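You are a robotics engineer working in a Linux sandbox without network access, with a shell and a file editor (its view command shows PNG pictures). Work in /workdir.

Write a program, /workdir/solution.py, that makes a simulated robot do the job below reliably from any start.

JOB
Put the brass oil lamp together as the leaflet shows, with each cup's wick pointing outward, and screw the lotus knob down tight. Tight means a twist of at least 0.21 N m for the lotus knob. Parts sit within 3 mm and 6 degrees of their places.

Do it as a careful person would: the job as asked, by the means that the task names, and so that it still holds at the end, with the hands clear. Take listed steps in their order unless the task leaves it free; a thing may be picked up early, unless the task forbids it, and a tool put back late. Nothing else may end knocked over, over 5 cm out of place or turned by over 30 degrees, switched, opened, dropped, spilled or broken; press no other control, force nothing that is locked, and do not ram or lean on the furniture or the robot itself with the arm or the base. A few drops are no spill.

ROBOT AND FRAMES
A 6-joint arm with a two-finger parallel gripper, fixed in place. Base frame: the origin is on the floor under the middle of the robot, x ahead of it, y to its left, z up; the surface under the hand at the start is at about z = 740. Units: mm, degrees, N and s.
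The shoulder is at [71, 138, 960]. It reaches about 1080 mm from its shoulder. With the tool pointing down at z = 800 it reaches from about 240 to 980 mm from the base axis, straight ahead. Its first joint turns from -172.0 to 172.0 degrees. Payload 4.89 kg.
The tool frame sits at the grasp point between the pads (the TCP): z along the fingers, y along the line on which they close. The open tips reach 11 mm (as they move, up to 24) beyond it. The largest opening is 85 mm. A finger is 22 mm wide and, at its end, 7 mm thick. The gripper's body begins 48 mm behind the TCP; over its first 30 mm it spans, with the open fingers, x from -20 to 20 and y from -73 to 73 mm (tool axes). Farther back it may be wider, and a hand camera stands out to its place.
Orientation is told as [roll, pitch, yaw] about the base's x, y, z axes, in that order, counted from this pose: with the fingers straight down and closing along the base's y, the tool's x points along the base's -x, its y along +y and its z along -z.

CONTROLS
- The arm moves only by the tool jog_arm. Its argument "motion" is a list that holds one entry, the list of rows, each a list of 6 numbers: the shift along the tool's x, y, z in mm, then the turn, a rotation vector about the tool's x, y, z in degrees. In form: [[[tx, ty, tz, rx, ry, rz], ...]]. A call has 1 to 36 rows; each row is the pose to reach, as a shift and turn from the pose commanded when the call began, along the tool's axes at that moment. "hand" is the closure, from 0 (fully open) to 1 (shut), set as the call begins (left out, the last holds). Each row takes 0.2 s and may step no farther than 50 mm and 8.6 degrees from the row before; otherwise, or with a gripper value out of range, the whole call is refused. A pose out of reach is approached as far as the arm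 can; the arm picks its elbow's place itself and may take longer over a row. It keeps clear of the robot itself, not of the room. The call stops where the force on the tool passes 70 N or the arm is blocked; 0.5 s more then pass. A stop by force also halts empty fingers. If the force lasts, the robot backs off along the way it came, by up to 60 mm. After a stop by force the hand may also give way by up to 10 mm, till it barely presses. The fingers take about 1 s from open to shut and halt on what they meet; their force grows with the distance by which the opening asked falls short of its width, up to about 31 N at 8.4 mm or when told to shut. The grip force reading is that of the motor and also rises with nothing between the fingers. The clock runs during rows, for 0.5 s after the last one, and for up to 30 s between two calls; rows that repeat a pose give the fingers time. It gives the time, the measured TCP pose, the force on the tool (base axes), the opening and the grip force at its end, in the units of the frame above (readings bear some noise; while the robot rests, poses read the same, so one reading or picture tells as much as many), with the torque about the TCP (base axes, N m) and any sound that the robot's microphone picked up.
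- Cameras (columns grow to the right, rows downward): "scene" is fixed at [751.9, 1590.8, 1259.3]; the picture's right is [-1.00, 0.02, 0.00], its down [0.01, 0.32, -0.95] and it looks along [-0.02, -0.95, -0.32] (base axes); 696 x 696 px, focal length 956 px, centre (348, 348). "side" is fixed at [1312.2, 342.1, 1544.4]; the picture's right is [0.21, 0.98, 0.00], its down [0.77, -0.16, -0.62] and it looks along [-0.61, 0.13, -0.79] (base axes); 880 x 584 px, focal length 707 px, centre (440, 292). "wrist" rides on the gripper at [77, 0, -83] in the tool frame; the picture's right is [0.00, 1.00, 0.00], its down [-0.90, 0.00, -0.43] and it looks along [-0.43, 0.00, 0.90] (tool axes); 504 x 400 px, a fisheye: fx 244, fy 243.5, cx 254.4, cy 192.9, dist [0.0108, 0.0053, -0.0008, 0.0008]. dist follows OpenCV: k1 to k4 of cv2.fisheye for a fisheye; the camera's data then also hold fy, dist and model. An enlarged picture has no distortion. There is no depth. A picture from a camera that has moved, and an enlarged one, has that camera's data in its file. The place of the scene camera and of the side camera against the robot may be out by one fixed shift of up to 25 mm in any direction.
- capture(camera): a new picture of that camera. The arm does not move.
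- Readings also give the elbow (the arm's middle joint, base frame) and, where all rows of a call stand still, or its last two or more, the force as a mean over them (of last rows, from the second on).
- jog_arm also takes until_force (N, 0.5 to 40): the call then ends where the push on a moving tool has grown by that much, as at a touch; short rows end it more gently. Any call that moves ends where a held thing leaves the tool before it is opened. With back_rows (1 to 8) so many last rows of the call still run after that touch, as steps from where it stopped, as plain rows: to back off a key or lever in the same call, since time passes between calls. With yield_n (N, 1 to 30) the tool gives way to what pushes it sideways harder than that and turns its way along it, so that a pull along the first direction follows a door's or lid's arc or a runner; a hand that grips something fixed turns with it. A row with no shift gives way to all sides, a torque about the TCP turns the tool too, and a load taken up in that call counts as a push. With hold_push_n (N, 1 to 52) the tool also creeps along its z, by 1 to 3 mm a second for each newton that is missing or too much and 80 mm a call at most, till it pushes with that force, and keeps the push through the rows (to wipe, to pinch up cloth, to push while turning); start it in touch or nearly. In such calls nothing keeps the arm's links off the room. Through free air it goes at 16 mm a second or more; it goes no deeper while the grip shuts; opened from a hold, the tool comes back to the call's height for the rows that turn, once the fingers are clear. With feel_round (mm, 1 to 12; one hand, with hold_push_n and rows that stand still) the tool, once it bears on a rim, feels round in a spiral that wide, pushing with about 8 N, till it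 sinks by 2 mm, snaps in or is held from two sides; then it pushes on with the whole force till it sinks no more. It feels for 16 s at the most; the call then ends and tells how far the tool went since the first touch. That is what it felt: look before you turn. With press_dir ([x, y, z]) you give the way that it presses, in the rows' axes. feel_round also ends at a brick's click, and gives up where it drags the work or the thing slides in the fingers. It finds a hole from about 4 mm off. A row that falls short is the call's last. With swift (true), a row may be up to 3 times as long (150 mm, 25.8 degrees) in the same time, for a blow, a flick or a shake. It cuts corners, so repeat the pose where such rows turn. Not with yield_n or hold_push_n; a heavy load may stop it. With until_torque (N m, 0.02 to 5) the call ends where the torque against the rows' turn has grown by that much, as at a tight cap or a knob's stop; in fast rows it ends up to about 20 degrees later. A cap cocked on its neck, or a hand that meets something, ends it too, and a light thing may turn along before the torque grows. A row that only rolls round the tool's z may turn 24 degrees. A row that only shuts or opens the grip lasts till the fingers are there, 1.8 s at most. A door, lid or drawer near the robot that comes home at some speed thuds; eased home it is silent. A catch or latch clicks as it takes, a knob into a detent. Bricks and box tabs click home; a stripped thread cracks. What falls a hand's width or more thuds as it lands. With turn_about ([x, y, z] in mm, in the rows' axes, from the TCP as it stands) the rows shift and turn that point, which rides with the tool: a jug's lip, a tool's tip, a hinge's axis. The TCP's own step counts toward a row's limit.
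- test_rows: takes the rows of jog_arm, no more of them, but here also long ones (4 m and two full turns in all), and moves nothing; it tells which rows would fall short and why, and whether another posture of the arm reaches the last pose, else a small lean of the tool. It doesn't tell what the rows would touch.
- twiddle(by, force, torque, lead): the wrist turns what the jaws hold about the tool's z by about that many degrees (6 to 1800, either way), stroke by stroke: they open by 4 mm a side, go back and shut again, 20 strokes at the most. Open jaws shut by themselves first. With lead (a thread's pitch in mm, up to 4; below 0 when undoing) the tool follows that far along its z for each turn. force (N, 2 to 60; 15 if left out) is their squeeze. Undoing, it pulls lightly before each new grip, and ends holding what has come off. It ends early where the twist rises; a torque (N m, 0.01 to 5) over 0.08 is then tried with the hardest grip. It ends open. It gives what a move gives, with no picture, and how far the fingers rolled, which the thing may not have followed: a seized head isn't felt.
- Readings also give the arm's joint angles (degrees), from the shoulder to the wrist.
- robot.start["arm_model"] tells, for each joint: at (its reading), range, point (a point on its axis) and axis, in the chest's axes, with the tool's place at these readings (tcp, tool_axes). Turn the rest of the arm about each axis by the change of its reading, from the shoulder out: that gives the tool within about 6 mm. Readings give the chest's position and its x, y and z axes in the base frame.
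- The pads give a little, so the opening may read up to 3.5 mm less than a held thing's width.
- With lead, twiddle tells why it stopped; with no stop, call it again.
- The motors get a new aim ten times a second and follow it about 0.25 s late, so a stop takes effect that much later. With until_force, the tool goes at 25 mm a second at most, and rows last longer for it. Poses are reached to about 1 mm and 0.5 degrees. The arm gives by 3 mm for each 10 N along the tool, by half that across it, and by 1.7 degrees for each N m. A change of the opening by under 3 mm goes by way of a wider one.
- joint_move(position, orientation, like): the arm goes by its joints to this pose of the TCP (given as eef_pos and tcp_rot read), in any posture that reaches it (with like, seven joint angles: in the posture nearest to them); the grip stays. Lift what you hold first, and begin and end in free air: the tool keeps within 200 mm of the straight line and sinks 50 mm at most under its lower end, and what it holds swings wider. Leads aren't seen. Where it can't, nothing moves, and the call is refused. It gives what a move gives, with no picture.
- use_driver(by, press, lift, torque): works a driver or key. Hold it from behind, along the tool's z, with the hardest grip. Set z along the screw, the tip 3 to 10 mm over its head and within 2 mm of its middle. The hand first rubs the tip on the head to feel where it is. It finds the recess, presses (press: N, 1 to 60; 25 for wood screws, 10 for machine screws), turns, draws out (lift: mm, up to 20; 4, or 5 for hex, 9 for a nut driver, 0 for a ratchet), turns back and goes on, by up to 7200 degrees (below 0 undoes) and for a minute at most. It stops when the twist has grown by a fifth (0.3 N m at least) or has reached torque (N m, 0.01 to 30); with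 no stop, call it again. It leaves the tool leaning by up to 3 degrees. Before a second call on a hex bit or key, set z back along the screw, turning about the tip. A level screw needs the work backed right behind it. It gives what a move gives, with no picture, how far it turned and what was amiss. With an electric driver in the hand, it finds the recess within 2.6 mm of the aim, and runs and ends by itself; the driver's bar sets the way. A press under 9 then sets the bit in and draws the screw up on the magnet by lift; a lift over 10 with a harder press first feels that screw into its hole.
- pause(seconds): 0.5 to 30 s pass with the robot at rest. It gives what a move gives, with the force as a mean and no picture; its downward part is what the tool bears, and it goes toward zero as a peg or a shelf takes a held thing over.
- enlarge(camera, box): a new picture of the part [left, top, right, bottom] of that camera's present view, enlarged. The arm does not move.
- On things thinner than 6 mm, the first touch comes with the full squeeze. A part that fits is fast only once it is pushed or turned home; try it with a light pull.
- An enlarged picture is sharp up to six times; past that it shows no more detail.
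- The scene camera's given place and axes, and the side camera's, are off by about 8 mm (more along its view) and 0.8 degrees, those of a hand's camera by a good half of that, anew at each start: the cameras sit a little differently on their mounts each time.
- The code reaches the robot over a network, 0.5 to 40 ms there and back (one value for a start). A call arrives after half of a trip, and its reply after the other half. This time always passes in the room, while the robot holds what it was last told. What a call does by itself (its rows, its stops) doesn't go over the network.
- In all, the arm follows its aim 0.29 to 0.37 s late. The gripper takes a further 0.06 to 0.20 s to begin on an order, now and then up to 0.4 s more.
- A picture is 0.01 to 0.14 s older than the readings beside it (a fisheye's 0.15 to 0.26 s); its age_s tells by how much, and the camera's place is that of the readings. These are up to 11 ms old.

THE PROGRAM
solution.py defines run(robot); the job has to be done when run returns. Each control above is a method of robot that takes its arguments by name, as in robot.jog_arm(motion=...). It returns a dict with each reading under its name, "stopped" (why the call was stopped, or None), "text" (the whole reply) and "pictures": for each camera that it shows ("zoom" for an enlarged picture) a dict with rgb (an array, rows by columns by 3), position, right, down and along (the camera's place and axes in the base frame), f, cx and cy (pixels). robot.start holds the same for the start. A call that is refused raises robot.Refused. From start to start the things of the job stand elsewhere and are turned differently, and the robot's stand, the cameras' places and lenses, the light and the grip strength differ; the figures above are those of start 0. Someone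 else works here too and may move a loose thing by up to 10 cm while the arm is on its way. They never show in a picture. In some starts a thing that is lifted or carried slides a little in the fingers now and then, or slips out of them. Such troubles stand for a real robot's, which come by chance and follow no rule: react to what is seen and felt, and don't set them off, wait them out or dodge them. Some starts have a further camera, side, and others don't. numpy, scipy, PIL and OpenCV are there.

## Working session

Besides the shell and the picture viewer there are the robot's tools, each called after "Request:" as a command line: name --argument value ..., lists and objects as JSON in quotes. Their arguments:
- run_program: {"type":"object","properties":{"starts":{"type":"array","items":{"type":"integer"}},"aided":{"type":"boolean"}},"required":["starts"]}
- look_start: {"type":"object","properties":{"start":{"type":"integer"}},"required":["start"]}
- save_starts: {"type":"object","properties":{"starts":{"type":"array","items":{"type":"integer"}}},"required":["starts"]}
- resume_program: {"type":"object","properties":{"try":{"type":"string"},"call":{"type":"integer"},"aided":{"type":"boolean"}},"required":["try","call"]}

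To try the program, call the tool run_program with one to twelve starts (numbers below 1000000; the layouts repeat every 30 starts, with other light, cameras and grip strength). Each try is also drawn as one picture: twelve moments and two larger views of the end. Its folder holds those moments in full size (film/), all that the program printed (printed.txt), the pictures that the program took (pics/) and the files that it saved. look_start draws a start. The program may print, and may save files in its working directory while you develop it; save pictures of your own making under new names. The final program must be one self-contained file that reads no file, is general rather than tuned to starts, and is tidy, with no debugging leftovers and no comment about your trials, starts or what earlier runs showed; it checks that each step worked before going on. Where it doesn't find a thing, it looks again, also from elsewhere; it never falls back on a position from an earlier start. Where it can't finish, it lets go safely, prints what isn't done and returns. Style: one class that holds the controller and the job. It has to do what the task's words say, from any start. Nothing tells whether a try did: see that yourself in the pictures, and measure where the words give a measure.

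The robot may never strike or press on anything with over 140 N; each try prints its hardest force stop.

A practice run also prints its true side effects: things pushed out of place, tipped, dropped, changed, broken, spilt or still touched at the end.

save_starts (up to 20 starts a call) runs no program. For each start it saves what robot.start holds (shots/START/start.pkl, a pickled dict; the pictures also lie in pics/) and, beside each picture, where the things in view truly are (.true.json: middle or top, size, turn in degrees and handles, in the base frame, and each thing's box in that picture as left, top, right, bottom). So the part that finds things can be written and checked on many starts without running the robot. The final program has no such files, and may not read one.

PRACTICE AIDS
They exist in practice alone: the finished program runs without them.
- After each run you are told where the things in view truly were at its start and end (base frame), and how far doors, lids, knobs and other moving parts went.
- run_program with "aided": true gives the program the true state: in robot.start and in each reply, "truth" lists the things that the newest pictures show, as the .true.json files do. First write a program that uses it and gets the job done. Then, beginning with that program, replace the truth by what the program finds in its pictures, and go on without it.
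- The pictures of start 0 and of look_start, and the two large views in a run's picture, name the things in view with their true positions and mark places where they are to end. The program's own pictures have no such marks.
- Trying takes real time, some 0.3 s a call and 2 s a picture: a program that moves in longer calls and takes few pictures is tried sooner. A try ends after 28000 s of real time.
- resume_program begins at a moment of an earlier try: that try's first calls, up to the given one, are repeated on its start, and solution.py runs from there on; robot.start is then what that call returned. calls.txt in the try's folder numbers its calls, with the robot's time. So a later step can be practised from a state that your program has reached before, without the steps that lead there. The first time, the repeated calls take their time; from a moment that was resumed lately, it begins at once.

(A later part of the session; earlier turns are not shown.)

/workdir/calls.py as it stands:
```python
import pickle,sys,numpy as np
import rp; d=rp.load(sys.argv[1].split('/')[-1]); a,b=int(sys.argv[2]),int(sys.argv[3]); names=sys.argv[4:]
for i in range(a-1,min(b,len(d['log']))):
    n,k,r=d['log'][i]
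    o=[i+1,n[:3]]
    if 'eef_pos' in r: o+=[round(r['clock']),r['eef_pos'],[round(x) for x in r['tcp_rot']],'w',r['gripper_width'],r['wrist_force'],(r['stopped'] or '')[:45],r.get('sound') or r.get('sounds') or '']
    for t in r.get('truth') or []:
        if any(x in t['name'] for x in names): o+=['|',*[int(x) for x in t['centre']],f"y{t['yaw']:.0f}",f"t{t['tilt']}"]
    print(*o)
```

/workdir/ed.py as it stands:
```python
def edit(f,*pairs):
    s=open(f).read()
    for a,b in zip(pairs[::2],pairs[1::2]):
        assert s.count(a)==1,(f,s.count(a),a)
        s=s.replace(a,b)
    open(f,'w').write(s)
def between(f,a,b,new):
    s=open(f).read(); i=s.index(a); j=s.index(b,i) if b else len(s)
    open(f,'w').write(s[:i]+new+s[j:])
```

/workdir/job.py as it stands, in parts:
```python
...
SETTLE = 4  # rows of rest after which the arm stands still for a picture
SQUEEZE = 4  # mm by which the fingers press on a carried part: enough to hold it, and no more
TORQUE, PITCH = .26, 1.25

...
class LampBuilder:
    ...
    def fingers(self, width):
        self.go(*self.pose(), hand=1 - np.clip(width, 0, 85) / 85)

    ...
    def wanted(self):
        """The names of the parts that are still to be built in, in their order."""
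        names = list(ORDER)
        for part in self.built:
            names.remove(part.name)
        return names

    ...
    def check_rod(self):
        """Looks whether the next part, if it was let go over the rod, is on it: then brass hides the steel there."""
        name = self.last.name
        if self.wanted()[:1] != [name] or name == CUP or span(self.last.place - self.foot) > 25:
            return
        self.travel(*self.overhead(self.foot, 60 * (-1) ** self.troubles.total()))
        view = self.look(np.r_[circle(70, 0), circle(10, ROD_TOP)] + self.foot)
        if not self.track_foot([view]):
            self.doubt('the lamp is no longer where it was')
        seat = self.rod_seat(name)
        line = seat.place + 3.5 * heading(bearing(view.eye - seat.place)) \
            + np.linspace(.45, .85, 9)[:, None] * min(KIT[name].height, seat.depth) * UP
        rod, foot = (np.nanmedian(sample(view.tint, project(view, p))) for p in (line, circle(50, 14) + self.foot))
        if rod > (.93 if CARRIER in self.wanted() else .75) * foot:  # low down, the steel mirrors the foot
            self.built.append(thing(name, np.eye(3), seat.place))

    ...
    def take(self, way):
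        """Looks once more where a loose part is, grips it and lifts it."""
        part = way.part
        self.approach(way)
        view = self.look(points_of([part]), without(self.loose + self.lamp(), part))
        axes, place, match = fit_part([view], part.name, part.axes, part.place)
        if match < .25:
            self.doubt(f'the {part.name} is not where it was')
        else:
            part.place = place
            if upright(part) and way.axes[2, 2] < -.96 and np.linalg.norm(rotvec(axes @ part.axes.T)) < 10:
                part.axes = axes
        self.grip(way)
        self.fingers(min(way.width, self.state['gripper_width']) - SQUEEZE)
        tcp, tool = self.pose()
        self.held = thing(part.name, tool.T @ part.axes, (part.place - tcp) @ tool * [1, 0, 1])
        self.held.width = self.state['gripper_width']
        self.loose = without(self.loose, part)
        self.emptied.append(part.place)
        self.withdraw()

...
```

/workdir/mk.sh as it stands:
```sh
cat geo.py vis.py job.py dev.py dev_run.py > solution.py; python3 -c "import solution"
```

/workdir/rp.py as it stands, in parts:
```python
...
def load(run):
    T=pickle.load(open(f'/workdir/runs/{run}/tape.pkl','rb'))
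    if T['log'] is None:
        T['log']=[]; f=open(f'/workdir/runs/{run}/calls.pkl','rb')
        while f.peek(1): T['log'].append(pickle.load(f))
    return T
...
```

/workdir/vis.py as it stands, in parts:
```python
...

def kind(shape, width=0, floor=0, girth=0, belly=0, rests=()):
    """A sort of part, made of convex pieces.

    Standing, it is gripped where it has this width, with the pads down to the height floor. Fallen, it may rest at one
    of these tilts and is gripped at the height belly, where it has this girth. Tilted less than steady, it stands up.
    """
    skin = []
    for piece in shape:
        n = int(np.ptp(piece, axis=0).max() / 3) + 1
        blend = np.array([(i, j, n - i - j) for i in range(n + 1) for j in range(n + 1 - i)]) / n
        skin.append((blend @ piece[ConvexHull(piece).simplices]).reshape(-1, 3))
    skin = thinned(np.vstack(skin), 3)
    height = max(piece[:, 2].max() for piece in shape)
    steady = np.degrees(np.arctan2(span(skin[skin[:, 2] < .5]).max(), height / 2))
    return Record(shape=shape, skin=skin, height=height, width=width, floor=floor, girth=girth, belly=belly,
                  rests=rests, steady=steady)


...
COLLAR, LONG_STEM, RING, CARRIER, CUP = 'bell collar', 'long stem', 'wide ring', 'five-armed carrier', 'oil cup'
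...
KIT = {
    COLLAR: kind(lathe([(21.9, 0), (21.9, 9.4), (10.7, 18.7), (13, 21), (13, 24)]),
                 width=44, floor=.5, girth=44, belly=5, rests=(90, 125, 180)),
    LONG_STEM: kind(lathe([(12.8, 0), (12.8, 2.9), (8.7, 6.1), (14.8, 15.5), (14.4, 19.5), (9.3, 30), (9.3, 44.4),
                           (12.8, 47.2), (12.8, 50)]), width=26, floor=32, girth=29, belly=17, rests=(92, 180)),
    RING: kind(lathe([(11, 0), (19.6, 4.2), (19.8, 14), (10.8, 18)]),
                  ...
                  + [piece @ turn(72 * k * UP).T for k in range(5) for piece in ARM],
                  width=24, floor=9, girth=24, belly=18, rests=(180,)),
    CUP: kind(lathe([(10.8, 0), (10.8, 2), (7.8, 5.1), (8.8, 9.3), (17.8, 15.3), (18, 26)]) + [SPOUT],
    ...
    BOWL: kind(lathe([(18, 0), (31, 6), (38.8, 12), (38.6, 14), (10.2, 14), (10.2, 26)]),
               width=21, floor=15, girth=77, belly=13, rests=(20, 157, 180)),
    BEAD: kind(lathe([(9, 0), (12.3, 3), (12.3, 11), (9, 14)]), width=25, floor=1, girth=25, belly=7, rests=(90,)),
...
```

Request:
run_program --starts '[33,45,51,57,61,64,73]' --aided true

```text
start 33: the program ran to its end; ended at 921 s after 415 calls; force stops 0; side effects: none; picture: runs/034_start33/film.png
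truly, at the start (base frame, mm): lamp foot middle [193.0, 773.0, 855.0], turned -42.0 degrees; bell collar middle [405.0, 814.0, 752.0], turned -52.0 degrees; long stem middle [371.0, 726.0, 765.0], turned 66.0 degrees; wide ring middle [437.0, 727.0, 749.0], turned -4.0 degrees; five-armed carrier middle [368.0, 576.0, 751.0], turned 175.0 degrees; short stem middle [249.0, 643.0, 758.0], turned 118.0 degrees; top bowl middle [179.0, 549.0, 753.0], turned 179.0 degrees; small bead middle [25.0, 619.0, 747.0], turned 129.0 degrees; oil cup middle [49.0, 841.0, 754.0], turned -123.0 degrees; oil cup middle [-1.0, 751.0, 754.0], turned 52.0 degrees; oil cup middle [-39.0, 553.0, 754.0], turned -12.0 degrees; oil cup middle [-84.0, 779.0, 754.0], turned -90.0 degrees; oil cup middle [40.0, 527.0, 754.0], turned -84.0 degrees; lotus knob middle [-56.0, 660.0, 766.0], turned -124.0 degrees; star die middle [-170.0, 545.0, 748.0], turned 0.0 degrees; wooden piston middle [-180.0, 630.0, 776.0], turned 0.0 degrees
truly, at the end (base frame, mm): lamp foot middle [193.0, 773.0, 855.0], turned -42.0 degrees; bell collar middle [193.0, 772.0, 782.0], turned -43.0 degrees; long stem middle [193.0, 772.0, 819.0], turned 71.0 degrees; wide ring middle [193.0, 773.0, 853.0], turned -4.0 degrees; five-armed carrier middle [191.0, 778.0, 873.0], turned -160.0 degrees; short stem middle [193.0, 772.0, 902.0], turned 117.0 degrees; top bowl middle [193.0, 773.0, 933.0], turned 179.0 degrees; small bead middle [193.0, 772.0, 953.0], turned 128.0 degrees; oil cup middle [174.0, 704.0, 881.0], turned -106.0 degrees; oil cup middle [168.0, 838.0, 881.0], turned 110.0 degrees; oil cup middle [252.0, 733.0, 881.0], turned -34.0 degrees; oil cup middle [123.0, 769.0, 881.0], turned -179.0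 degrees; oil cup middle [248.0, 816.0, 881.0], turned 38.0 degrees; lotus knob middle [193.0, 773.0, 986.0], turned -143.0 degrees; leaflet middle [161.0, 362.0, 873.0], turned 178.0 degrees; press barrel middle [-180.0, 715.0, 768.0], turned 0.0 degrees
The lamp is built and its knob is tight.
built 13 tight True calls 415

start 45: the program ran to its end; ended at 942 s after 425 calls; force stops 0; side effects: none; picture: runs/034_start45/film.png
truly, at the start (base frame, mm): lamp foot middle [686.0, -271.0, 855.0], turned -177.0 degrees; bell collar middle [755.0, -403.0, 752.0], turned 116.0 degrees; long stem middle [798.0, -178.0, 765.0], turned 59.0 degrees; wide ring middle [848.0, -385.0, 749.0], turned -78.0 degrees; five-armed carrier middle [598.0, -477.0, 751.0], turned -62.0 degrees; short stem middle [515.0, -340.0, 758.0], turned 92.0 degrees; top bowl middle [527.0, -238.0, 753.0], turned -107.0 degrees; small bead middle [490.0, -105.0, 747.0], turned 96.0 degrees; oil cup middle [647.0, 1.0, 754.0], turned -115.0 degrees; oil cup middle [824.0, 30.0, 754.0], turned 99.0 degrees; oil cup middle [773.0, -67.0, 754.0], turned 146.0 degrees; oil cup middle [819.0, -254.0, 754.0], turned 111.0 degrees; oil cup middle [511.0, -47.0, 754.0], turned -37.0 degrees; lotus knob middle [632.0, -107.0, 766.0], turned 9.0 degrees; leaflet middle [356.0, 310.0, 873.0], turned 90.0 degrees; star die middle [545.0, 120.0, 748.0], turned -90.0 degrees
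truly, at the end (base frame, mm): lamp foot middle [686.0, -271.0, 855.0], turned -177.0 degrees; bell collar middle [686.0, -271.0, 782.0], turned 113.0 degrees; long stem middle [686.0, -271.0, 819.0], turned 74.0 degrees; wide ring middle [686.0, -271.0, 853.0], turned -84.0 degrees; five-armed carrier middle [682.0, -275.0, 873.0], turned -42.0 degrees; short stem middle [686.0, -271.0, 902.0], turned 92.0 degrees; top bowl middle [686.0, -271.0, 933.0], turned -107.0 degrees; small bead middle [686.0, -271.0, 953.0], turned 104.0 degrees; oil cup middle [721.0, -332.0, 881.0], turned -60.0 degrees; oil cup middle [755.0, -256.0, 881.0], turned 13.0 degrees; oil cup middle [693.0, -201.0, 881.0], turned 85.0 degrees; oil cup middle [622.0, -242.0, 881.0], turned 155.0 degrees; oil cup middle [639.0, -323.0, 881.0], turned -133.0 degrees; lotus knob middle [686.0, -271.0, 986.0], turned -11.0 degrees; leaflet middle [330.0, -230.0, 873.0], turned 87.0 degrees; wooden piston middle [630.0, 130.0, 776.0], turned -90.0 degrees
The lamp is built and its knob is tight.
built 13 tight True calls 425

start 51: the program ran to its end; ended at 1089 s after 473 calls; force stops 0; side effects: none; picture: runs/034_start51/film.png
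truly, at the start (base frame, mm): lamp foot middle [539.0, -502.0, 855.0], turned 136.0 degrees; bell collar middle [471.0, -338.0, 752.0], turned -1.0 degrees; long stem middle [555.0, -236.0, 765.0], turned 128.0 degrees; wide ring middle [594.0, -181.0, 749.0], turned 98.0 degrees; five-armed carrier middle [689.0, -346.0, 751.0], turned -3.0 degrees; short stem middle [398.0, -401.0, 758.0], turned 0.0 degrees; top bowl middle [681.0, -564.0, 753.0], turned 48.0 degrees; small bead middle [537.0, -732.0, 747.0], turned -122.0 degrees; oil cup middle [400.0, -713.0, 754.0], turned 130.0 degrees; oil cup middle [216.0, -530.0, 754.0], turned -66.0 degrees; oil cup middle [637.0, -633.0, 754.0], turned 152.0 degrees; oil cup middle [324.0, -656.0, 754.0], turned -172.0 degrees; oil cup middle [454.0, -653.0, 754.0], turned -43.0 degrees; lotus knob middle [302.0, -456.0, 766.0], turned -81.0 degrees; brass die middle [180.0, -661.0, 748.0], turned 45.0 degrees; press barrel middle [251.0, -718.0, 768.0], turned 45.0 degrees
truly, at the end (base frame, mm): lamp foot middle [539.0, -502.0, 855.0], turned 136.0 degrees; bell collar middle [539.0, -502.0, 782.0], turned -2.0 degrees; long stem middle [540.0, -502.0, 819.0], turned 125.0 degrees; wide ring middle [539.0, -502.0, 853.0], turned 97.0 degrees; five-armed carrier middle [539.0, -508.0, 873.0], turned 4.0 degrees; short stem middle [540.0, -502.0, 902.0], turned -1.0 degrees; top bowl middle [539.0, -503.0, 933.0], turned 45.0 degrees; small bead middle [538.0, -502.0, 953.0], turned -121.0 degrees; oil cup middle [575.0, -443.0, 881.0], turned 58.0 degrees; oil cup middle [544.0, -573.0, 881.0], turned -84.0 degrees; oil cup middle [493.0, -448.0, 881.0], turned 129.0 degrees; oil cup middle [473.0, -529.0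, 881.0], turned -158.0 degrees; oil cup middle [607.0, -519.0, 881.0], turned -15.0 degrees; lotus knob middle [539.0, -502.0, 986.0], turned -91.0 degrees; leaflet middle [785.0, -697.0, 873.0], turned -136.0 degrees
Trouble: the lotus knob is not where it was.
The lamp is built and its knob is tight.
built 13 tight True calls 473

start 57: the program ran to its end; ended at 811 s after 444 calls; force stops 0; side effects: none; picture: runs/034_start57/film.png
truly, at the start (base frame, mm): lamp foot middle [244.0, 763.0, 855.0], turned -87.0 degrees; bell collar middle [462.0, 904.0, 752.0], turned -122.0 degrees; long stem middle [434.0, 821.0, 765.0], turned 119.0 degrees; wide ring middle [335.0, 537.0, 749.0], turned -83.0 degrees; five-armed carrier middle [426.0, 656.0, 751.0], turned 174.0 degrees; short stem middle [379.0, 798.0, 758.0], turned 21.0 degrees; top bowl middle [225.0, 601.0, 753.0], turned 180.0 degrees; small bead middle [94.0, 685.0, 747.0], turned -44.0 degrees; oil cup middle [225.0, 905.0, 754.0], turned 15.0 degrees; oil cup middle [103.0, 855.0, 754.0], turned -15.0 degrees; oil cup middle [37.0, 756.0, 754.0], turned -60.0 degrees; oil cup middle [129.0, 755.0, 754.0], turned 98.0 degrees; oil cup middle [61.0, 613.0, 754.0], turned 65.0 degrees; lotus knob middle [146.0, 605.0, 766.0], turned -168.0 degrees; leaflet middle [-310.0, 406.0, 873.0], turned -180.0 degrees; wooden piston middle [-130.0, 680.0, 776.0], turned 0.0 degrees
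truly, at the end (base frame, mm): lamp foot middle [244.0, 763.0, 855.0], turned -87.0 degrees; bell collar middle [244.0, 763.0, 782.0], turned -131.0 degrees; long stem middle [244.0, 764.0, 819.0], turned 110.0 degrees; wide ring middle [244.0, 763.0, 853.0], turned -81.0 degrees; five-armed carrier middle [429.0, 667.0, 751.0], turned 163.0 degrees; short stem middle [379.0, 798.0, 758.0], turned 21.0 degrees; top bowl middle [225.0, 601.0, 753.0], turned 180.0 degrees; small bead middle [94.0, 685.0, 747.0], turned -44.0 degrees; oil cup middle [4.0, 687.0, 754.0], turned 15.0 degrees; oil cup middle [103.0, 855.0, 754.0], turned -15.0 degrees; oil cup middle [37.0, 756.0, 754.0], turned -60.0 degrees; oil cup middle [129.0, 755.0, 754.0], turned 98.0 degrees; oil cup middle [61.0, 613.0, 754.0], turned 65.0 degrees; lotus knob middle [146.0, 605.0, 766.0], turned -168.0 degrees; leaflet middle [265.0, 390.0, 873.0], turned -177.0 degrees
Trouble: the five-armed carrier slipped out of the fingers.
Trouble: the five-armed carrier slipped out of the fingers.
Trouble: the five-armed carrier slipped out of the fingers.
Trouble: the five-armed carrier slipped out of the fingers.
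Not done: five-armed carrier, oil cup, oil cup, oil cup, oil cup, oil cup, short stem, top bowl, small bead, lotus knob, tightening the knob
built 3 tight False calls 444

start 61: the program ran to its end; ended at 1119 s after 541 calls; force stops 0; side effects: none; picture: runs/034_start61/film.png
truly, at the start (base frame, mm): lamp foot middle [101.0, 806.0, 855.0], turned 176.0 degrees; bell collar middle [443.0, 861.0, 752.0], turned -105.0 degrees; long stem middle [361.0, 880.0, 765.0], turned 148.0 degrees; wide ring middle [285.0, 837.0, 749.0], turned 58.0 degrees; five-armed carrier middle [427.0, 623.0, 751.0], turned -180.0 degrees; short stem middle [199.0, 761.0, 758.0], turned -82.0 degrees; top bowl middle [261.0, 650.0, 753.0], turned -155.0 degrees; small bead middle [150.0, 613.0, 747.0], turned 165.0 degrees; oil cup middle [246.0, 915.0, 754.0], turned 91.0 degrees; oil cup middle [170.0, 679.0, 754.0], turned -80.0 degrees; oil cup middle [-63.0, 814.0, 754.0], turned -86.0 degrees; oil cup middle [-7.0, 563.0, 754.0], turned 77.0 degrees; oil cup middle [35.0, 670.0, 754.0], turned -59.0 degrees; lotus knob middle [-6.0, 790.0, 766.0], turned 94.0 degrees; leaflet middle [156.0, 399.0, 873.0], turned 174.0 degrees; star die middle [-120.0, 595.0, 748.0], turned 0.0 degrees
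truly, at the end (base frame, mm): lamp foot middle [100.0, 805.0, 855.0], turned 176.0 degrees; bell collar middle [101.0, 805.0, 782.0], turned -109.0 degrees; long stem middle [101.0, 805.0, 819.0], turned 160.0 degrees; wide ring middle [100.0, 805.0, 853.0], turned 57.0 degrees; five-armed carrier middle [105.0, 809.0, 873.0], turned 133.0 degrees; short stem middle [101.0, 805.0, 902.0], turned -83.0 degrees; top bowl middle [101.0, 805.0, 933.0], turned -149.0 degrees; small bead middle [101.0, 805.0, 953.0], turned 160.0 degrees; oil cup middle [87.0, 735.0, 881.0], turned -99.0 degrees; oil cup middle [31.0, 796.0, 881.0], turned -173.0 degrees; oil cup middle [162.0, 770.0, 881.0], turned -28.0 degrees; oil cup middle [71.0, 868.0, 881.0], turned 114.0 degrees; oil cup middle [152.0, 852.0, 881.0], turned 43.0 degrees; lotus knob middle [100.0, 805.0, 986.0], turned 71.0 degrees; press barrel middle [-130.0, 765.0, 768.0], turned 0.0 degrees; wooden piston middle [-130.0, 680.0, 776.0], turned 0.0 degrees
Trouble: the small bead slipped out of the fingers.
The lamp is built and its knob is tight.
built 13 tight True calls 541

start 64: the program ran to its end; ended at 1117 s after 518 calls; force stops 0; side effects: none; picture: runs/034_start64/film.png
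truly, at the start (base frame, mm): lamp foot middle [252.0, 767.0, 855.0], turned -175.0 degrees; bell collar middle [303.0, 885.0, 752.0], turned 144.0 degrees; long stem middle [374.0, 814.0, 765.0], turned -123.0 degrees; wide ring middle [495.0, 785.0, 749.0], turned -34.0 degrees; five-armed carrier middle [447.0, 653.0, 751.0], turned 180.0 degrees; short stem middle [387.0, 754.0, 758.0], turned 164.0 degrees; top bowl middle [293.0, 613.0, 753.0], turned -56.0 degrees; small bead middle [82.0, 565.0, 747.0], turned 93.0 degrees; oil cup middle [176.0, 931.0, 754.0], turned -3.0 degrees; oil cup middle [174.0, 614.0, 754.0], turned 132.0 degrees; oil cup middle [21.0, 790.0, 754.0], turned -4.0 degrees; oil cup middle [104.0, 860.0, 754.0], turned -141.0 degrees; oil cup middle [37.0, 711.0, 754.0], turned -136.0 degrees; lotus knob middle [-67.0, 792.0, 766.0], turned 65.0 degrees; leaflet middle [257.0, 415.0, 873.0], turned 179.0 degrees
truly, at the end (base frame, mm): lamp foot middle [252.0, 768.0, 855.0], turned -175.0 degrees; bell collar middle [251.0, 767.0, 782.0], turned 137.0 degrees; long stem middle [252.0, 767.0, 819.0], turned -122.0 degrees; wide ring middle [252.0, 768.0, 853.0], turned -25.0 degrees; five-armed carrier middle [250.0, 774.0, 873.0], turned -166.0 degrees; short stem middle [252.0, 768.0, 902.0], turned 163.0 degrees; top bowl middle [252.0, 767.0, 933.0], turned -50.0 degrees; small bead middle [252.0, 768.0, 953.0], turned 93.0 degrees; oil cup middle [225.0, 703.0, 881.0], turned -111.0 degrees; oil cup middle [235.0, 836.0, 881.0], turned 104.0 degrees; oil cup middle [311.0, 805.0, 881.0], turned 32.0 degrees; oil cup middle [306.0, 723.0, 881.0], turned -39.0 degrees; oil cup middle [182.0, 773.0, 881.0], turned 176.0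 degrees; lotus knob middle [252.0, 768.0, 986.0], turned 40.0 degrees; leaflet middle [257.0, 415.0, 873.0], turned 179.0 degrees; press barrel middle [-130.0, 765.0, 768.0], turned 0.0 degrees
Trouble: the bell collar is not where it was.
The lamp is built and its knob is tight.
built 13 tight True calls 518

start 73: the program ran to its end; ended at 1127 s after 518 calls; force stops 0; side effects: none; picture: runs/034_start73/film.png
truly, at the start (base frame, mm): lamp foot middle [357.0, 722.0, 855.0], turned -179.0 degrees; bell collar middle [634.0, 799.0, 752.0], turned -27.0 degrees; long stem middle [606.0, 680.0, 765.0], turned -101.0 degrees; wide ring middle [539.0, 862.0, 749.0], turned 88.0 degrees; five-armed carrier middle [584.0, 542.0, 751.0], turned 3.0 degrees; short stem middle [407.0, 489.0, 758.0], turned 106.0 degrees; top bowl middle [414.0, 581.0, 753.0], turned -144.0 degrees; small bead middle [475.0, 844.0, 747.0], turned 93.0 degrees; oil cup middle [482.0, 698.0, 754.0], turned 10.0 degrees; oil cup middle [220.0, 616.0, 754.0], turned -161.0 degrees; oil cup middle [196.0, 791.0, 754.0], turned 106.0 degrees; oil cup middle [261.0, 544.0, 754.0], turned 133.0 degrees; oil cup middle [472.0, 781.0, 754.0], turned 95.0 degrees; lotus knob middle [153.0, 652.0, 766.0], turned -143.0 degrees; wooden piston middle [20.0, 630.0, 776.0], turned 0.0 degrees; press barrel middle [20.0, 715.0, 768.0], turned 0.0 degrees
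truly, at the end (base frame, mm): lamp foot middle [357.0, 722.0, 855.0], turned -179.0 degrees; bell collar middle [356.0, 721.0, 782.0], turned -31.0 degrees; long stem middle [357.0, 721.0, 819.0], turned -107.0 degrees; wide ring middle [357.0, 722.0, 853.0], turned 94.0 degrees; five-armed carrier middle [354.0, 716.0, 873.0], turned -22.0 degrees; short stem middle [357.0, 722.0, 902.0], turned 112.0 degrees; top bowl middle [357.0, 721.0, 933.0], turned -152.0 degrees; small bead middle [357.0, 721.0, 953.0], turned 91.0 degrees; oil cup middle [416.0, 759.0, 881.0], turned 33.0 degrees; oil cup middle [286.0, 726.0, 881.0], turned 176.0 degrees; oil cup middle [410.0, 676.0, 881.0], turned -39.0 degrees; oil cup middle [331.0, 656.0, 881.0], turned -112.0 degrees; oil cup middle [339.0, 790.0, 881.0], turned 104.0 degrees; lotus knob middle [357.0, 722.0, 986.0], turned -165.0 degrees; press barrel middle [20.0, 715.0, 768.0], turned 0.0 degrees; wooden piston middle [20.0, 630.0, 776.0], turned 0.0 degrees
Trouble: the bell collar slipped out of the fingers.
The lamp is built and its knob is tight.
built 13 tight True calls 518
```

```bash
cd /workdir; for s in 33 45 51 57 61 64 73; do echo $s $(grep -h " held " runs/034_start$s/log.txt | sed 's/.*grip \([0-9.]*\) .*held /\1>/; s/ /@/'); done; grep -E "take five|TROUBLE|seen" runs/034_start57/log.txt | tail -12 | cut -c1-150;  for s in 57 61 73; do for n in $(grep TROUBLE runs/034_start$s/log.txt | sed 's/\[\([0-9]*\).*/\1/' | head -2); do python3 calls.py runs/034_start$s $((n-3)) $((n+1)) $([ $s = 57 ] && echo carrier; [ $s = 61 ] && echo bead; [ $s = 73 ] && echo collar); done; done
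```

```text
33 40.9>40.9@20.8 23.9>23.9@23.6 39.5>39.5@23.7 25.7>24.9@23.6 35.7>35.7@21.3 35.3>36.1@20.2 35.3>36.0@19.7 35.6>35.6@20.4 35.7>35.7@20.7 22.0>22.0@20.1 20.7>20.7@24.2 24.1>24.1@24.1 28.5>28.5@23.7
45 43.5>43.5@13.4 25.6>25.6@14.1 38.4>38.4@13.4 26.6>26.6@19.5 35.4>35.4@14.2 35.2>35.2@14.2 35.3>35.3@13.4 36.0>36.0@11.1 35.2>35.2@11.3 22.1>22.1@13.5 20.9>20.9@13.2 23.8>23.8@13.9 28.5>28.5@13.6
51 44.2>44.2@20.8 24.2>24.2@20.9 39.7>39.9@21.3 24.8>24.6@25.0 35.4>35.4@21.4 35.6>35.6@17.3 35.8>35.8@17.9 35.6>35.6@17.9 35.0>35.0@17.7 23.0>23.0@21.9 20.8>20.8@21.3 24.6>24.6@21.6 28.0>28.0@21.0
57 35.9>35.9@7.8 40.9>40.9@10.0 24.7>24.7@9.9 39.4>39.4@9.8 24.6>22.5@7.5 [223@422s] TROUBLE [((3, 'the five-armed carrier slipped out of the fingers'), 1)] stopped in row 1: the held thing left the tool; the commanded pose is now the measured one [290@534s] TROUBLE [((3, 'the five-armed carrier slipped out of the fingers'), 2)] stopped in row 2: the held thing left the tool; the commanded pose is now the measured one [355@651s] TROUBLE [((3, 'the five-armed carrier slipped out of the fingers'), 3)] stopped in row 2: the held thing left the tool; the commanded pose is now the measured one
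61 28.4>28.4@20.1 43.8>43.8@20.3 25.2>25.2@19.9 39.3>39.3@17.1 24.4>24.4@20.2 35.6>35.9@17.1 35.6>35.6@17.1 35.6>35.6@17.2 35.5>35.5@17.2 34.7>34.7@17.3 23.5>23.5@17.2 19.3>19.3@20.3 23.4>22.8@0.1 [401@723s] TROUBLE [((11, 'the small bead slipped out of the fingers'), 1)] stopped in row 2: the held thing left the tool; the commanded pose is now the measured one 23.0>23.0@17.6 28.4>28.4@20.3
64 44.2>44.2@16.1 25.6>25.6@16.3 38.6>38.6@15.8 25.3>25.3@23.7 36.2>36.2@12.9 35.8>35.8@13.7 35.7>35.7@13.1 35.5>35.8@16.1 35.2>35.2@16.1 35.5>35.5@16.0 22.9>22.9@16.3 20.1>19.0@13.9 24.5>24.5@16.8 28.2>28.2@16.2
73 35.6>35.6@17.4 [151@270s] TROUBLE [((0, 'the bell collar slipped out of the fingers'), 1)] stopped in row 3: the held thing left the tool; the commanded pose is now the measured one 40.8>40.8@17.5 23.7>23.7@20.1 37.2>37.2@17.7 24.8>24.8@20.4 35.4>35.4@18.1 35.6>35.6@18.3 35.6>35.6@17.8 35.7>35.7@17.5 36.0>36.0@14.5 23.6>23.6@17.5 19.3>19.3@20.5 23.0>23.0@17.3 29.1>29.1@20.5
[215 403s] take five-armed carrier [426.0, 650.0, 740.0] room 1.0 tilt 20.0 yaw -204.0 
[217 412s] seen [-1.08, 0.42, 0.0] 0.83 dyaw 0.1 grip 24.6 [-0.7, 0.3, 1.0] held 22.5 7.5
[223 422s] TROUBLE [((3, 'the five-armed carrier slipped out of the fingers'), 1)] stopped in row 1: the held thing left the tool; the commanded pose 
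[283 518s] take five-armed carrier [427.0, 650.0, 740.0] room 1.0 tilt 20.0 yaw -108.0 
[285 526s] seen [-0.24, -0.46, 0.0] 0.8 dyaw -0.0 grip 25.3 [-0.8, -0.7, 0.6]
[290 534s] TROUBLE [((3, 'the five-armed carrier slipped out of the fingers'), 2)] stopped in row 2: the held thing left the tool; the commanded pose 
[348 636s] take five-armed carrier [429.0, 653.0, 740.0] room 1.0 tilt 20.0 yaw -84.0 
[350 642s] seen [-0.03, -0.25, 0.0] 0.8 dyaw -0.1 grip 25.7 [1.6, 0.7, 0.1]
[355 651s] TROUBLE [((3, 'the five-armed carrier slipped out of the fingers'), 3)] stopped in row 2: the held thing left the tool; the commanded pose 
[424 768s] take five-armed carrier [426.0, 659.0, 740.0] room 1.0 tilt 20.0 yaw -90.0 
[426 774s] seen [0.15, -0.42, 0.0] 0.83 dyaw -0.0 grip 24.4 [-0.4, 0.0, 1.5]
[432 784s] TROUBLE [((3, 'the five-armed carrier slipped out of the fingers'), 4)] None
220 jog 418 [428.5, 649.9, 775.7] [0, -20, 156] w 24.6 [-0.7, 0.3, 1.0]   | 426 658 751 y176 t0
221 jog 420 [428.5, 649.9, 775.8] [0, -20, 156] w 24.6 [-0.7, 0.4, 2.5]   | 426 658 751 y176 t0
222 jog 421 [428.0, 650.9, 827.2] [0, -20, 156] w 22.5 [0.4, 0.0, -2.2]   | 426 659 795 y173 t17
223 jog 422 [427.4, 651.1, 827.5] [0, -20, 156] w 19.0 [-0.8, -0.2, 0.6] stopped in row 1: the held thing left the too  | 427 656 751 y172 t0
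224 pau 424 [428.0, 650.9, 827.6] [0, -20, 156] w 19.0 [0.1, -0.7, 0.0]   | 427 656 751 y172 t0
287 jog 530 [428.4, 653.8, 775.7] [0, -20, -108] w 38.5 [-0.5, -1.3, -0.4]   | 427 656 751 y172 t0
288 jog 532 [428.3, 653.9, 775.8] [0, -20, -108] w 25.3 [-0.8, -0.7, 0.6]   | 427 656 751 y172 t0
289 jog 533 [428.3, 653.9, 775.8] [0, -20, -108] w 25.3 [-0.8, -0.5, 0.6]   | 427 656 751 y172 t0
290 jog 534 [429.1, 652.9, 831.4] [0, -20, -108] w 19.4 [-0.4, -0.6, 0.6] stopped in row 2: the held thing left the too  | 429 659 751 y178 t0
291 pau 537 [429.0, 652.8, 831.3] [0, -20, -108] w 19.4 [0.7, 1.5, 0.0]   | 429 659 751 y178 t0
398 jog 719 [149.3, 613.8, 765.0] [0, 0, 144] w 23.4 [-0.1, 0.0, -0.4]   | 150 613 747 y165 t0
399 jog 721 [150.2, 614.1, 765.0] [0, 0, 144] w 23.4 [-0.8, -0.5, 0.7]   | 151 614 747 y165 t0
400 jog 722 [150.4, 614.4, 822.9] [0, 0, 144] w 22.8 [0.3, -0.2, -0.4]   | 151 613 770 y166 t0
401 jog 723 [149.4, 619.6, 829.5] [0, 0, 144] w 20.1 [0.1, -0.3, 0.4] stopped in row 2: the held thing left the too  | 155 610 747 y166 t0
402 pau 725 [149.8, 619.1, 829.5] [0, 0, 144] w 20.1 [0.3, 0.2, 0.2]   | 155 610 747 y166 t0
148 jog 264 [628.5, 793.7, 764.0] [0, -42, 36] w 58.0 [0.5, 0.7, 0.8]   | 634 799 752 y-27 t0
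149 jog 266 [628.3, 793.7, 764.2] [0, -42, 36] w 40.8 [0.2, 0.7, 2.4]   | 634 798 752 y-30 t0
150 jog 268 [628.3, 793.7, 764.2] [0, -42, 36] w 40.8 [0.9, 0.7, 2.2]   | 634 798 752 y-30 t0
151 jog 270 [628.6, 793.8, 831.7] [0, -42, 36] w 36.8 [0.7, -0.4, 1.1] stopped in row 3: the held thing left the too  | 633 801 752 y-32 t0
152 pau 273 [628.5, 793.8, 831.7] [0, -42, 36] w 36.8 [-0.5, 0.8, 0.1]   | 633 801 752 y-32 t0
```

```bash
cd /workdir && cat > t50.py <<'E'
import rp,sys
for run in sys.argv[1:]:
    T=rp.load(run); L=T['log']; o=[]; car=[]
    for i in range(len(L)-6):
        if L[i][1].get('hand')==1 and 'hand' in L[i+1][1] and 85*(1-L[i+1][1]['hand'])<L[i][2]['gripper_width']:
            a=85*(1-L[i+1][1]['hand']); r=L[i+1][2]
            o.append(f"{L[i][2]['grasp_force']:.0f}/{r['gripper_width']-a:.1f}:{r['grasp_force']:.0f}")
            if abs(a-20)<.01 and r['gripper_width']>24.2:
                for j in range(i,i+12):
                    q=L[j][2]
                    if 'eef_pos' in q:
                        t=[t for t in q['truth'] if 'carrier' in t['name']]
                        if t and abs(t[0]['centre'][0]-q['eef_pos'][0])<20 and abs(t[0]['centre'][1]-q['eef_pos'][1])<20: car.append(f"w{q['gripper_width']} f{q['grasp_force']:.0f} dz{q['eef_pos'][2]-t[0]['centre'][2]:.0f} t{t[0]['tilt']}")
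    print(run,*o[:7]); print('   ',*car[:6],sep=' | ')
E
python3 t50.py 034_start{33,45,51,57,61,64,73}; for s in 33 45 51 57 61 64 73; do grep "take five" runs/034_start$s/log.txt | head -1; done
```

```text
034_start33 39/4.0:20 38/4.0:24 39/4.0:24 39/5.7:39 38/4.0:20 39/4.8:20 39/4.7:20
    | w25.7 f39 dz24 t0 | w25.7 f39 dz24 t0 | w24.9 f24 dz25 t1 | w24.9 f23 dz25 t1 | w24.9 f24 dz25 t1 | w24.9 f24 dz24 t1
034_start45 32/4.0:13 32/4.0:13 31/4.0:14 32/6.6:20 31/4.0:14 32/4.0:14 32/4.0:14
    | w26.6 f32 dz23 t0 | w26.6 f20 dz23 t0 | w26.6 f20 dz23 t0 | w26.6 f20 dz23 t0 | w26.6 f20 dz23 t0 | w26.6 f20 dz23 t0
034_start51 40/4.2:22 41/4.0:21 41/4.2:21 41/4.6:25 41/4.0:22 41/4.0:18 39/4.0:18
    | w24.8 f41 dz25 t0 | w24.6 f25 dz25 t0 | w24.6 f25 dz24 t0 | w24.6 f25 dz25 t0 | w24.6 f25 dz25 t1 | w24.6 f24 dz25 t1
034_start57 24/4.0:8 24/4.0:10 24/4.0:10 24/4.0:10 24/4.6:12 24/5.3:14 23/5.7:14
    | w24.6 f24 dz25 t0 | w24.6 f12 dz25 t0 | w22.5 f8 dz32 t17 | w19.0 f0 dz76 t0 | w19.0 f0 dz77 t0 | w25.3 f24 dz25 t0
034_start61 33/4.4:20 32/4.0:20 32/4.0:20 32/4.0:17 33/4.4:20 33/4.3:17 33/4.0:17
    | w24.4 f33 dz25 t0 | w24.4 f20 dz25 t0 | w24.4 f20 dz25 t1 | w23.0 f17 dz30 t1 | w23.0 f17 dz29 t1 | w23.0 f16 dz30 t1
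034_start64 37/4.2:17 38/4.0:16 37/4.0:16 38/5.3:24 38/4.2:13 37/4.0:13 37/4.0:13
    | w25.3 f38 dz25 t0 | w25.3 f24 dz25 t0 | w25.3 f24 dz25 t0 | w25.3 f23 dz26 t0 | w25.3 f22 dz25 t0 | w25.3 f23 dz25 t0
034_start73 34/4.0:18 33/4.0:17 34/4.0:17 34/4.0:21 34/4.0:17 34/4.8:21 33/4.0:18
    | w24.8 f34 dz24 t0 | w24.8 f21 dz24 t0 | w24.8 f20 dz24 t0 | w23.9 f18 dz28 t2 | w23.9 f18 dz28 t2 | w23.9 f18 dz29 t2
[185 336s] take five-armed carrier [367.0, 569.0, 740.0] room 1.0 tilt 20.0 yaw -216.0 
[190 347s] take five-armed carrier [603.0, -474.0, 740.0] room 1.0 tilt 20.0 yaw 36.0 
[184 331s] take five-armed carrier [689.0, -340.0, 740.0] room 1.0 tilt 20.0 yaw 12.0 
[215 403s] take five-armed carrier [426.0, 650.0, 740.0] room 1.0 tilt 20.0 yaw -204.0 
[201 354s] take five-armed carrier [428.0, 617.0, 740.0] room 1.0 tilt 20.0 yaw -210.0 
[264 489s] take five-armed carrier [447.0, 646.0, 740.0] room 1.0 tilt 20.0 yaw 12.0 
[279 503s] take five-armed carrier [583.0, 548.0, 740.0] room 1.0 tilt 20.0 yaw -18.0 
```

```bash
cd /workdir && python3 - <<'E'
from ed import *
edit('job.py','''        self.fingers(min(way.width, self.state['gripper_width']) - SQUEEZE)
''','''        squeeze = max(4, 8.4 * KIT[part.name].force / max(self.state['grasp_force'], 20))
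        self.fingers(min(way.width, self.state['gripper_width']) - squeeze)
''','''SQUEEZE = 4  # mm by which the fingers press on a carried part: enough to hold it, and no more
''','','''"""Looks once more where a loose part is, grips it and lifts it."""''','''"""Looks once more where a loose part is, grips it no harder than it needs, and lifts it."""''')
edit('vis.py','belly=0, rests=()):','belly=0, rests=(), force=15):','''Tilted less than steady, it stands up.
''','''Tilted less than steady, it stands up.
    It is carried with this grip force.
''','rests=rests, steady=steady)','rests=rests, steady=steady, force=force)','belly=18, rests=(180,))','belly=18, rests=(180,), force=40)','rests=(20, 157, 180))','rests=(20, 157, 180), force=25)')
E
sh mk.sh; cat t44.py t45.py
```

```text
"""collect check_rod pictures -> v/rods.pkl"""
import rp,solution as S,numpy as np,pickle,glob,os,re
out=[]
for run in sorted(os.path.basename(r) for r in glob.glob('runs/02[458]_*')):
    T=rp.load(run)
    for m in re.finditer(r'\[(\d+) \d+s\] rod (.*)',open(f'runs/{run}/log.txt').read()):
        n=int(m[1])+1
        if n not in T['snaps']: n=min(k for k in T['snaps'] if k>=n)
        s=rp.at(S,T,n); nm,k,r=T['log'][n-1]
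        if nm!='enlarge': continue
        pic=r['pictures']['zoom']; v=S.view_of(pic); v.tcp=s.pose()[0]; v.tool=v.axes.T@s.given_mount.axes if hasattr(s,"given_mount") else s.pose()[1]; s.aimed(v)
        on=[t['name'] for t in s.robot.truth.values() if t['name'] in S.KIT and t['name']!=S.CUP and S.span(S.org(t)-s.foot)<8]
        if run=='028_start5' and n>280: continue
        out.append(dict(run=run,n=n,rgb=pic['rgb'],cam=dict(eye=v.eye,axes=v.axes,f=v.f,centre=v.centre,dist=None),foot=s.foot,on=on))
pickle.dump(out,open('v/rods.pkl','wb')); print(len(out))
from replay import *
D=pickle.load(open('v/rods.pkl','rb')); names=[n for n in ORDER if n!=CUP]; res={}
s=LampBuilder.__new__(LampBuilder)
for d in D:
    v=Record(**d['cam']); rgb=d['rgb'].astype(np.float32); Y=rgb[...,1]-rgb[...,2]; Tn=Y/(rgb.sum(2)+12); G=rgb.mean(2); RB=rgb[...,0]-rgb[...,2]; s.foot=d['foot']; k=len(d['on'])
    for i in (k-1,k):
        if not 0<=i<8: continue
        name=names[i]; seat=s.rod_seat(name); u=heading(bearing(v.eye-seat.place)); w=np.cross(UP,u)
        line=seat.place+np.linspace(.45,.85,9)[:,None]*min(KIT[name].height,seat.depth)*UP+3.5*u
        f=lambda im,p:np.nanmedian(sample(im,project(v,p)))
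        ring=circle(50,14)+s.foot
        F=[f(Tn,line)/f(Tn,ring),f(Y,line)/f(Y,ring),f(RB,line)/f(RB,ring),f(Y,line)/min(f(Y,line+7*w),f(Y,line-7*w))]
        res.setdefault((name,i<k),[]).append(F)
for (name,on),F in sorted(res.items(),key=lambda x:(names.index(x[0][0]),x[0][1])):
    F=np.array(F); print(f'{name:20}',on,len(F),*[f'{a:.2f}..{b:.2f} ' for a,b in zip(F.min(0),F.max(0))])
```

```bash
cd /workdir && sed -i "s#glob.glob('runs/02\[458\]_\*'))#glob.glob('runs/02[458]_*')+glob.glob('runs/03[1-4]_*') if os.path.exists(r+'/tape.pkl'))#" t44.py && timeout 550 python3 t44.py && python3 t45.py
```

```text
308
bell collar          False 2 0.68..0.92  0.59..0.72  0.61..0.71  0.78..0.83 
bell collar          True 40 0.96..1.07  0.73..0.87  0.75..0.86  0.77..1.03 
long stem            False 40 0.57..0.86  0.47..0.63  0.48..0.65  0.52..0.84 
long stem            True 39 0.97..1.05  0.75..0.92  0.78..0.91  0.82..1.16 
wide ring            False 39 0.44..0.72  0.36..0.53  0.35..0.54  0.37..0.62 
wide ring            True 40 0.89..1.07  0.67..0.83  0.70..0.85  0.72..0.93 
five-armed carrier   False 40 0.50..0.77  0.40..0.59  0.41..0.58  0.44..0.71 
five-armed carrier   True 54 0.97..1.07  0.76..0.88  0.74..0.89  0.66..0.94 
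short stem           False 54 0.22..0.50  0.21..0.41  0.10..0.40  0.28..0.78 
short stem           True 32 0.90..1.08  0.79..1.01  0.83..0.99  0.75..1.36 
top bowl             False 32 0.23..0.54  0.22..0.44  0.17..0.46  0.24..0.49 
top bowl             True 34 0.90..1.21  0.80..1.09  0.78..1.18  0.75..1.15 
small bead           False 34 0.04..0.24  0.07..0.26  -0.09..0.25  0.07..0.29 
small bead           True 32 0.90..1.02  0.77..1.62  0.74..1.62  0.65..1.57 
lotus knob           False 32 0.04..0.22  0.08..0.28  -0.15..0.27  0.06..0.32 
lotus knob           True 35 0.93..1.20  0.38..0.96  0.49..1.03  0.50..1.72 
```

```bash
cd /workdir && python3 - <<'E'
from ed import *
edit('job.py','''if rod > (.93 if CARRIER in self.wanted() else .75) * foot:  # low down, the steel mirrors the foot''','''if rod > np.interp(seat.depth, (50, 110, 200), (.7, .82, .93)) * foot:  # low down, the steel mirrors the foot''')
E
sh mk.sh; grep -B3 -A8 "did not close" runs/032_start36/log.txt | head -14 | cut -c1-160;  grep -B3 -A6 "did not close" runs/033_start42/log.txt | head -12 | cut -c1-160; python3 calls.py runs/033_start42 202 209 "oil cup" | cut -c1-230
```

```text
[258 495s] pegs foot[-0.2,-0.2,0.0]m0.81 c0.58/0.93 c0.04/0.21 c0.06/0.20 c0.04/0.25 c0.61/1.00 lamp[0.1,-0.2,0.0]r0.4m0.55
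[260 500s] take oil cup [840.0, -140.0, 740.0] room 1.0 tilt -0.0 yaw 66.0 
[264 506s] seen [-0.36, -0.28, 0.0] 0.71 dyaw 1.0 grip 0.0 [0.3, 1.1, -0.2]
[267 512s] TROUBLE [((6, 'the fingers did not close on the oil cup'), 1)] None
[270 518s] stock begins foot[0.2,0.2,0.0]m0.57
[290 550s] rod
[290 550s] pegs foot[-0.1,-0.2,0.0]m0.81 c0.57/0.93 c0.04/0.25 c0.06/0.25 c0.04/0.25 c0.62/1.00 lamp[0.1,-0.2,0.0]r-0.2m0.55
[332 632s] tumbled oil cup 4 [848.8, -47.8, 740.1] tilt 0.0 m 0.65 ([852.0, -42.0, 754.0], 0)
[332 632s] stock 10 missing []
[332 632s] take oil cup [849.0, -48.0, 740.0] room 1.0 tilt -0.0 yaw -114.0 
[334 637s] seen [-0.14, 0.06, 0.0] 0.64 dyaw 0.0 grip 35.7 [-0.3, -1.3, -0.3]
[338 645s] put oil cup [585.0, -225.0, 866.0] 9.0 lamp[0.3,0.3,0.0]r0.0m0.54
[201 379s] pegs foot[0.1,-0.6,0.0]m0.82 c0.05/0.21 c0.04/0.25 c0.05/0.25 c0.06/0.22 c0.05/0.25 lamp[0.4,-0.1,0.0]r0.6m0.75
[203 384s] take oil cup [155.0, 555.0, 740.0] room 1.0 tilt -0.0 yaw -228.0 
[205 389s] seen [0.81, -0.02, 0.0] 0.72 dyaw -1.0 grip 0.0 [-0.3, 0.4, 0.3]
[208 396s] TROUBLE [((4, 'the fingers did not close on the oil cup'), 1)] None
[211 401s] stock begins foot[-0.2,0.3,0.0]m0.66
[231 435s] rod
[231 435s] pegs foot[0.4,-0.2,0.0]m0.83 c0.05/0.21 c0.05/0.25 c0.05/0.25 c0.05/0.22 c0.05/0.25 lamp[0.4,-0.1,0.0]r0.0m0.76
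[281 522s] tumbled oil cup 4 [70.1, 576.4, 740.1] tilt 0.0 m 0.73 ([66.0, 582.0, 754.0], 0)
[281 522s] stock 12 missing []
[281 522s] take oil cup [70.0, 576.0, 740.0] room 1.0 tilt -0.0 yaw -54.0 
--
[324 604s] take oil cup [164.0, 640.0, 740.0] room 1.0 tilt -0.0 yaw -144.0 
202 jog 384 [296.8, 636.9, 1050.4] [0, 6, -143] w 34.9 [-0.4, -1.1, -0.3]   | 77 850 754 y-5 t0 | 231 562 754 y-93 t0 | 123 486 754 y-99 t0 | 161 636 754 y-144 t0 | 152 559 754 y132 t0
203 enl | 77 850 754 y-5 t0 | 231 562 754 y-93 t0 | 123 486 754 y-99 t0 | 161 636 754 y-144 t0 | 152 559 754 y132 t0
204 jog 389 [155.0, 555.2, 833.5] [0, 0, 132] w 49.5 [-0.5, 0.3, 0.1]   | 77 850 754 y-5 t0 | 231 562 754 y-93 t0 | 123 486 754 y-99 t0 | 161 636 754 y-144 t0 | 152 559 754 y132 t0
205 enl | 77 850 754 y-5 t0 | 231 562 754 y-93 t0 | 123 486 754 y-99 t0 | 161 636 754 y-144 t0 | 152 559 754 y132 t0
206 jog 392 [155.5, 554.7, 778.9] [0, 0, 132] w 49.5 [-0.4, -1.1, 0.0]   | 77 850 754 y-5 t0 | 231 562 754 y-93 t0 | 123 486 754 y-99 t0 | 161 636 754 y-144 t0 | 66 582 754 y126 t0
207 jog 394 [156.2, 554.4, 773.8] [0, 0, 132] w 49.5 [1.0, -0.2, -1.1]   | 77 850 754 y-5 t0 | 231 562 754 y-93 t0 | 123 486 754 y-99 t0 | 161 636 754 y-144 t0 | 66 582 754 y126 t0
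208 jog 396 [156.0, 554.4, 773.7] [0, 0, 132] w 0.0 [-0.3, 0.4, 0.3]   | 77 850 754 y-5 t0 | 231 562 754 y-93 t0 | 123 486 754 y-99 t0 | 161 636 754 y-144 t0 | 66 582 754 y126 t0
209 pau 398 [156.0, 554.4, 773.8] [0, 0, 132] w 0.0 [-0.3, 0.6, 0.4]   | 77 850 754 y-5 t0 | 231 562 754 y-93 t0 | 123 486 754 y-99 t0 | 161 636 754 y-144 t0 | 66 582 754 y126 t0
```

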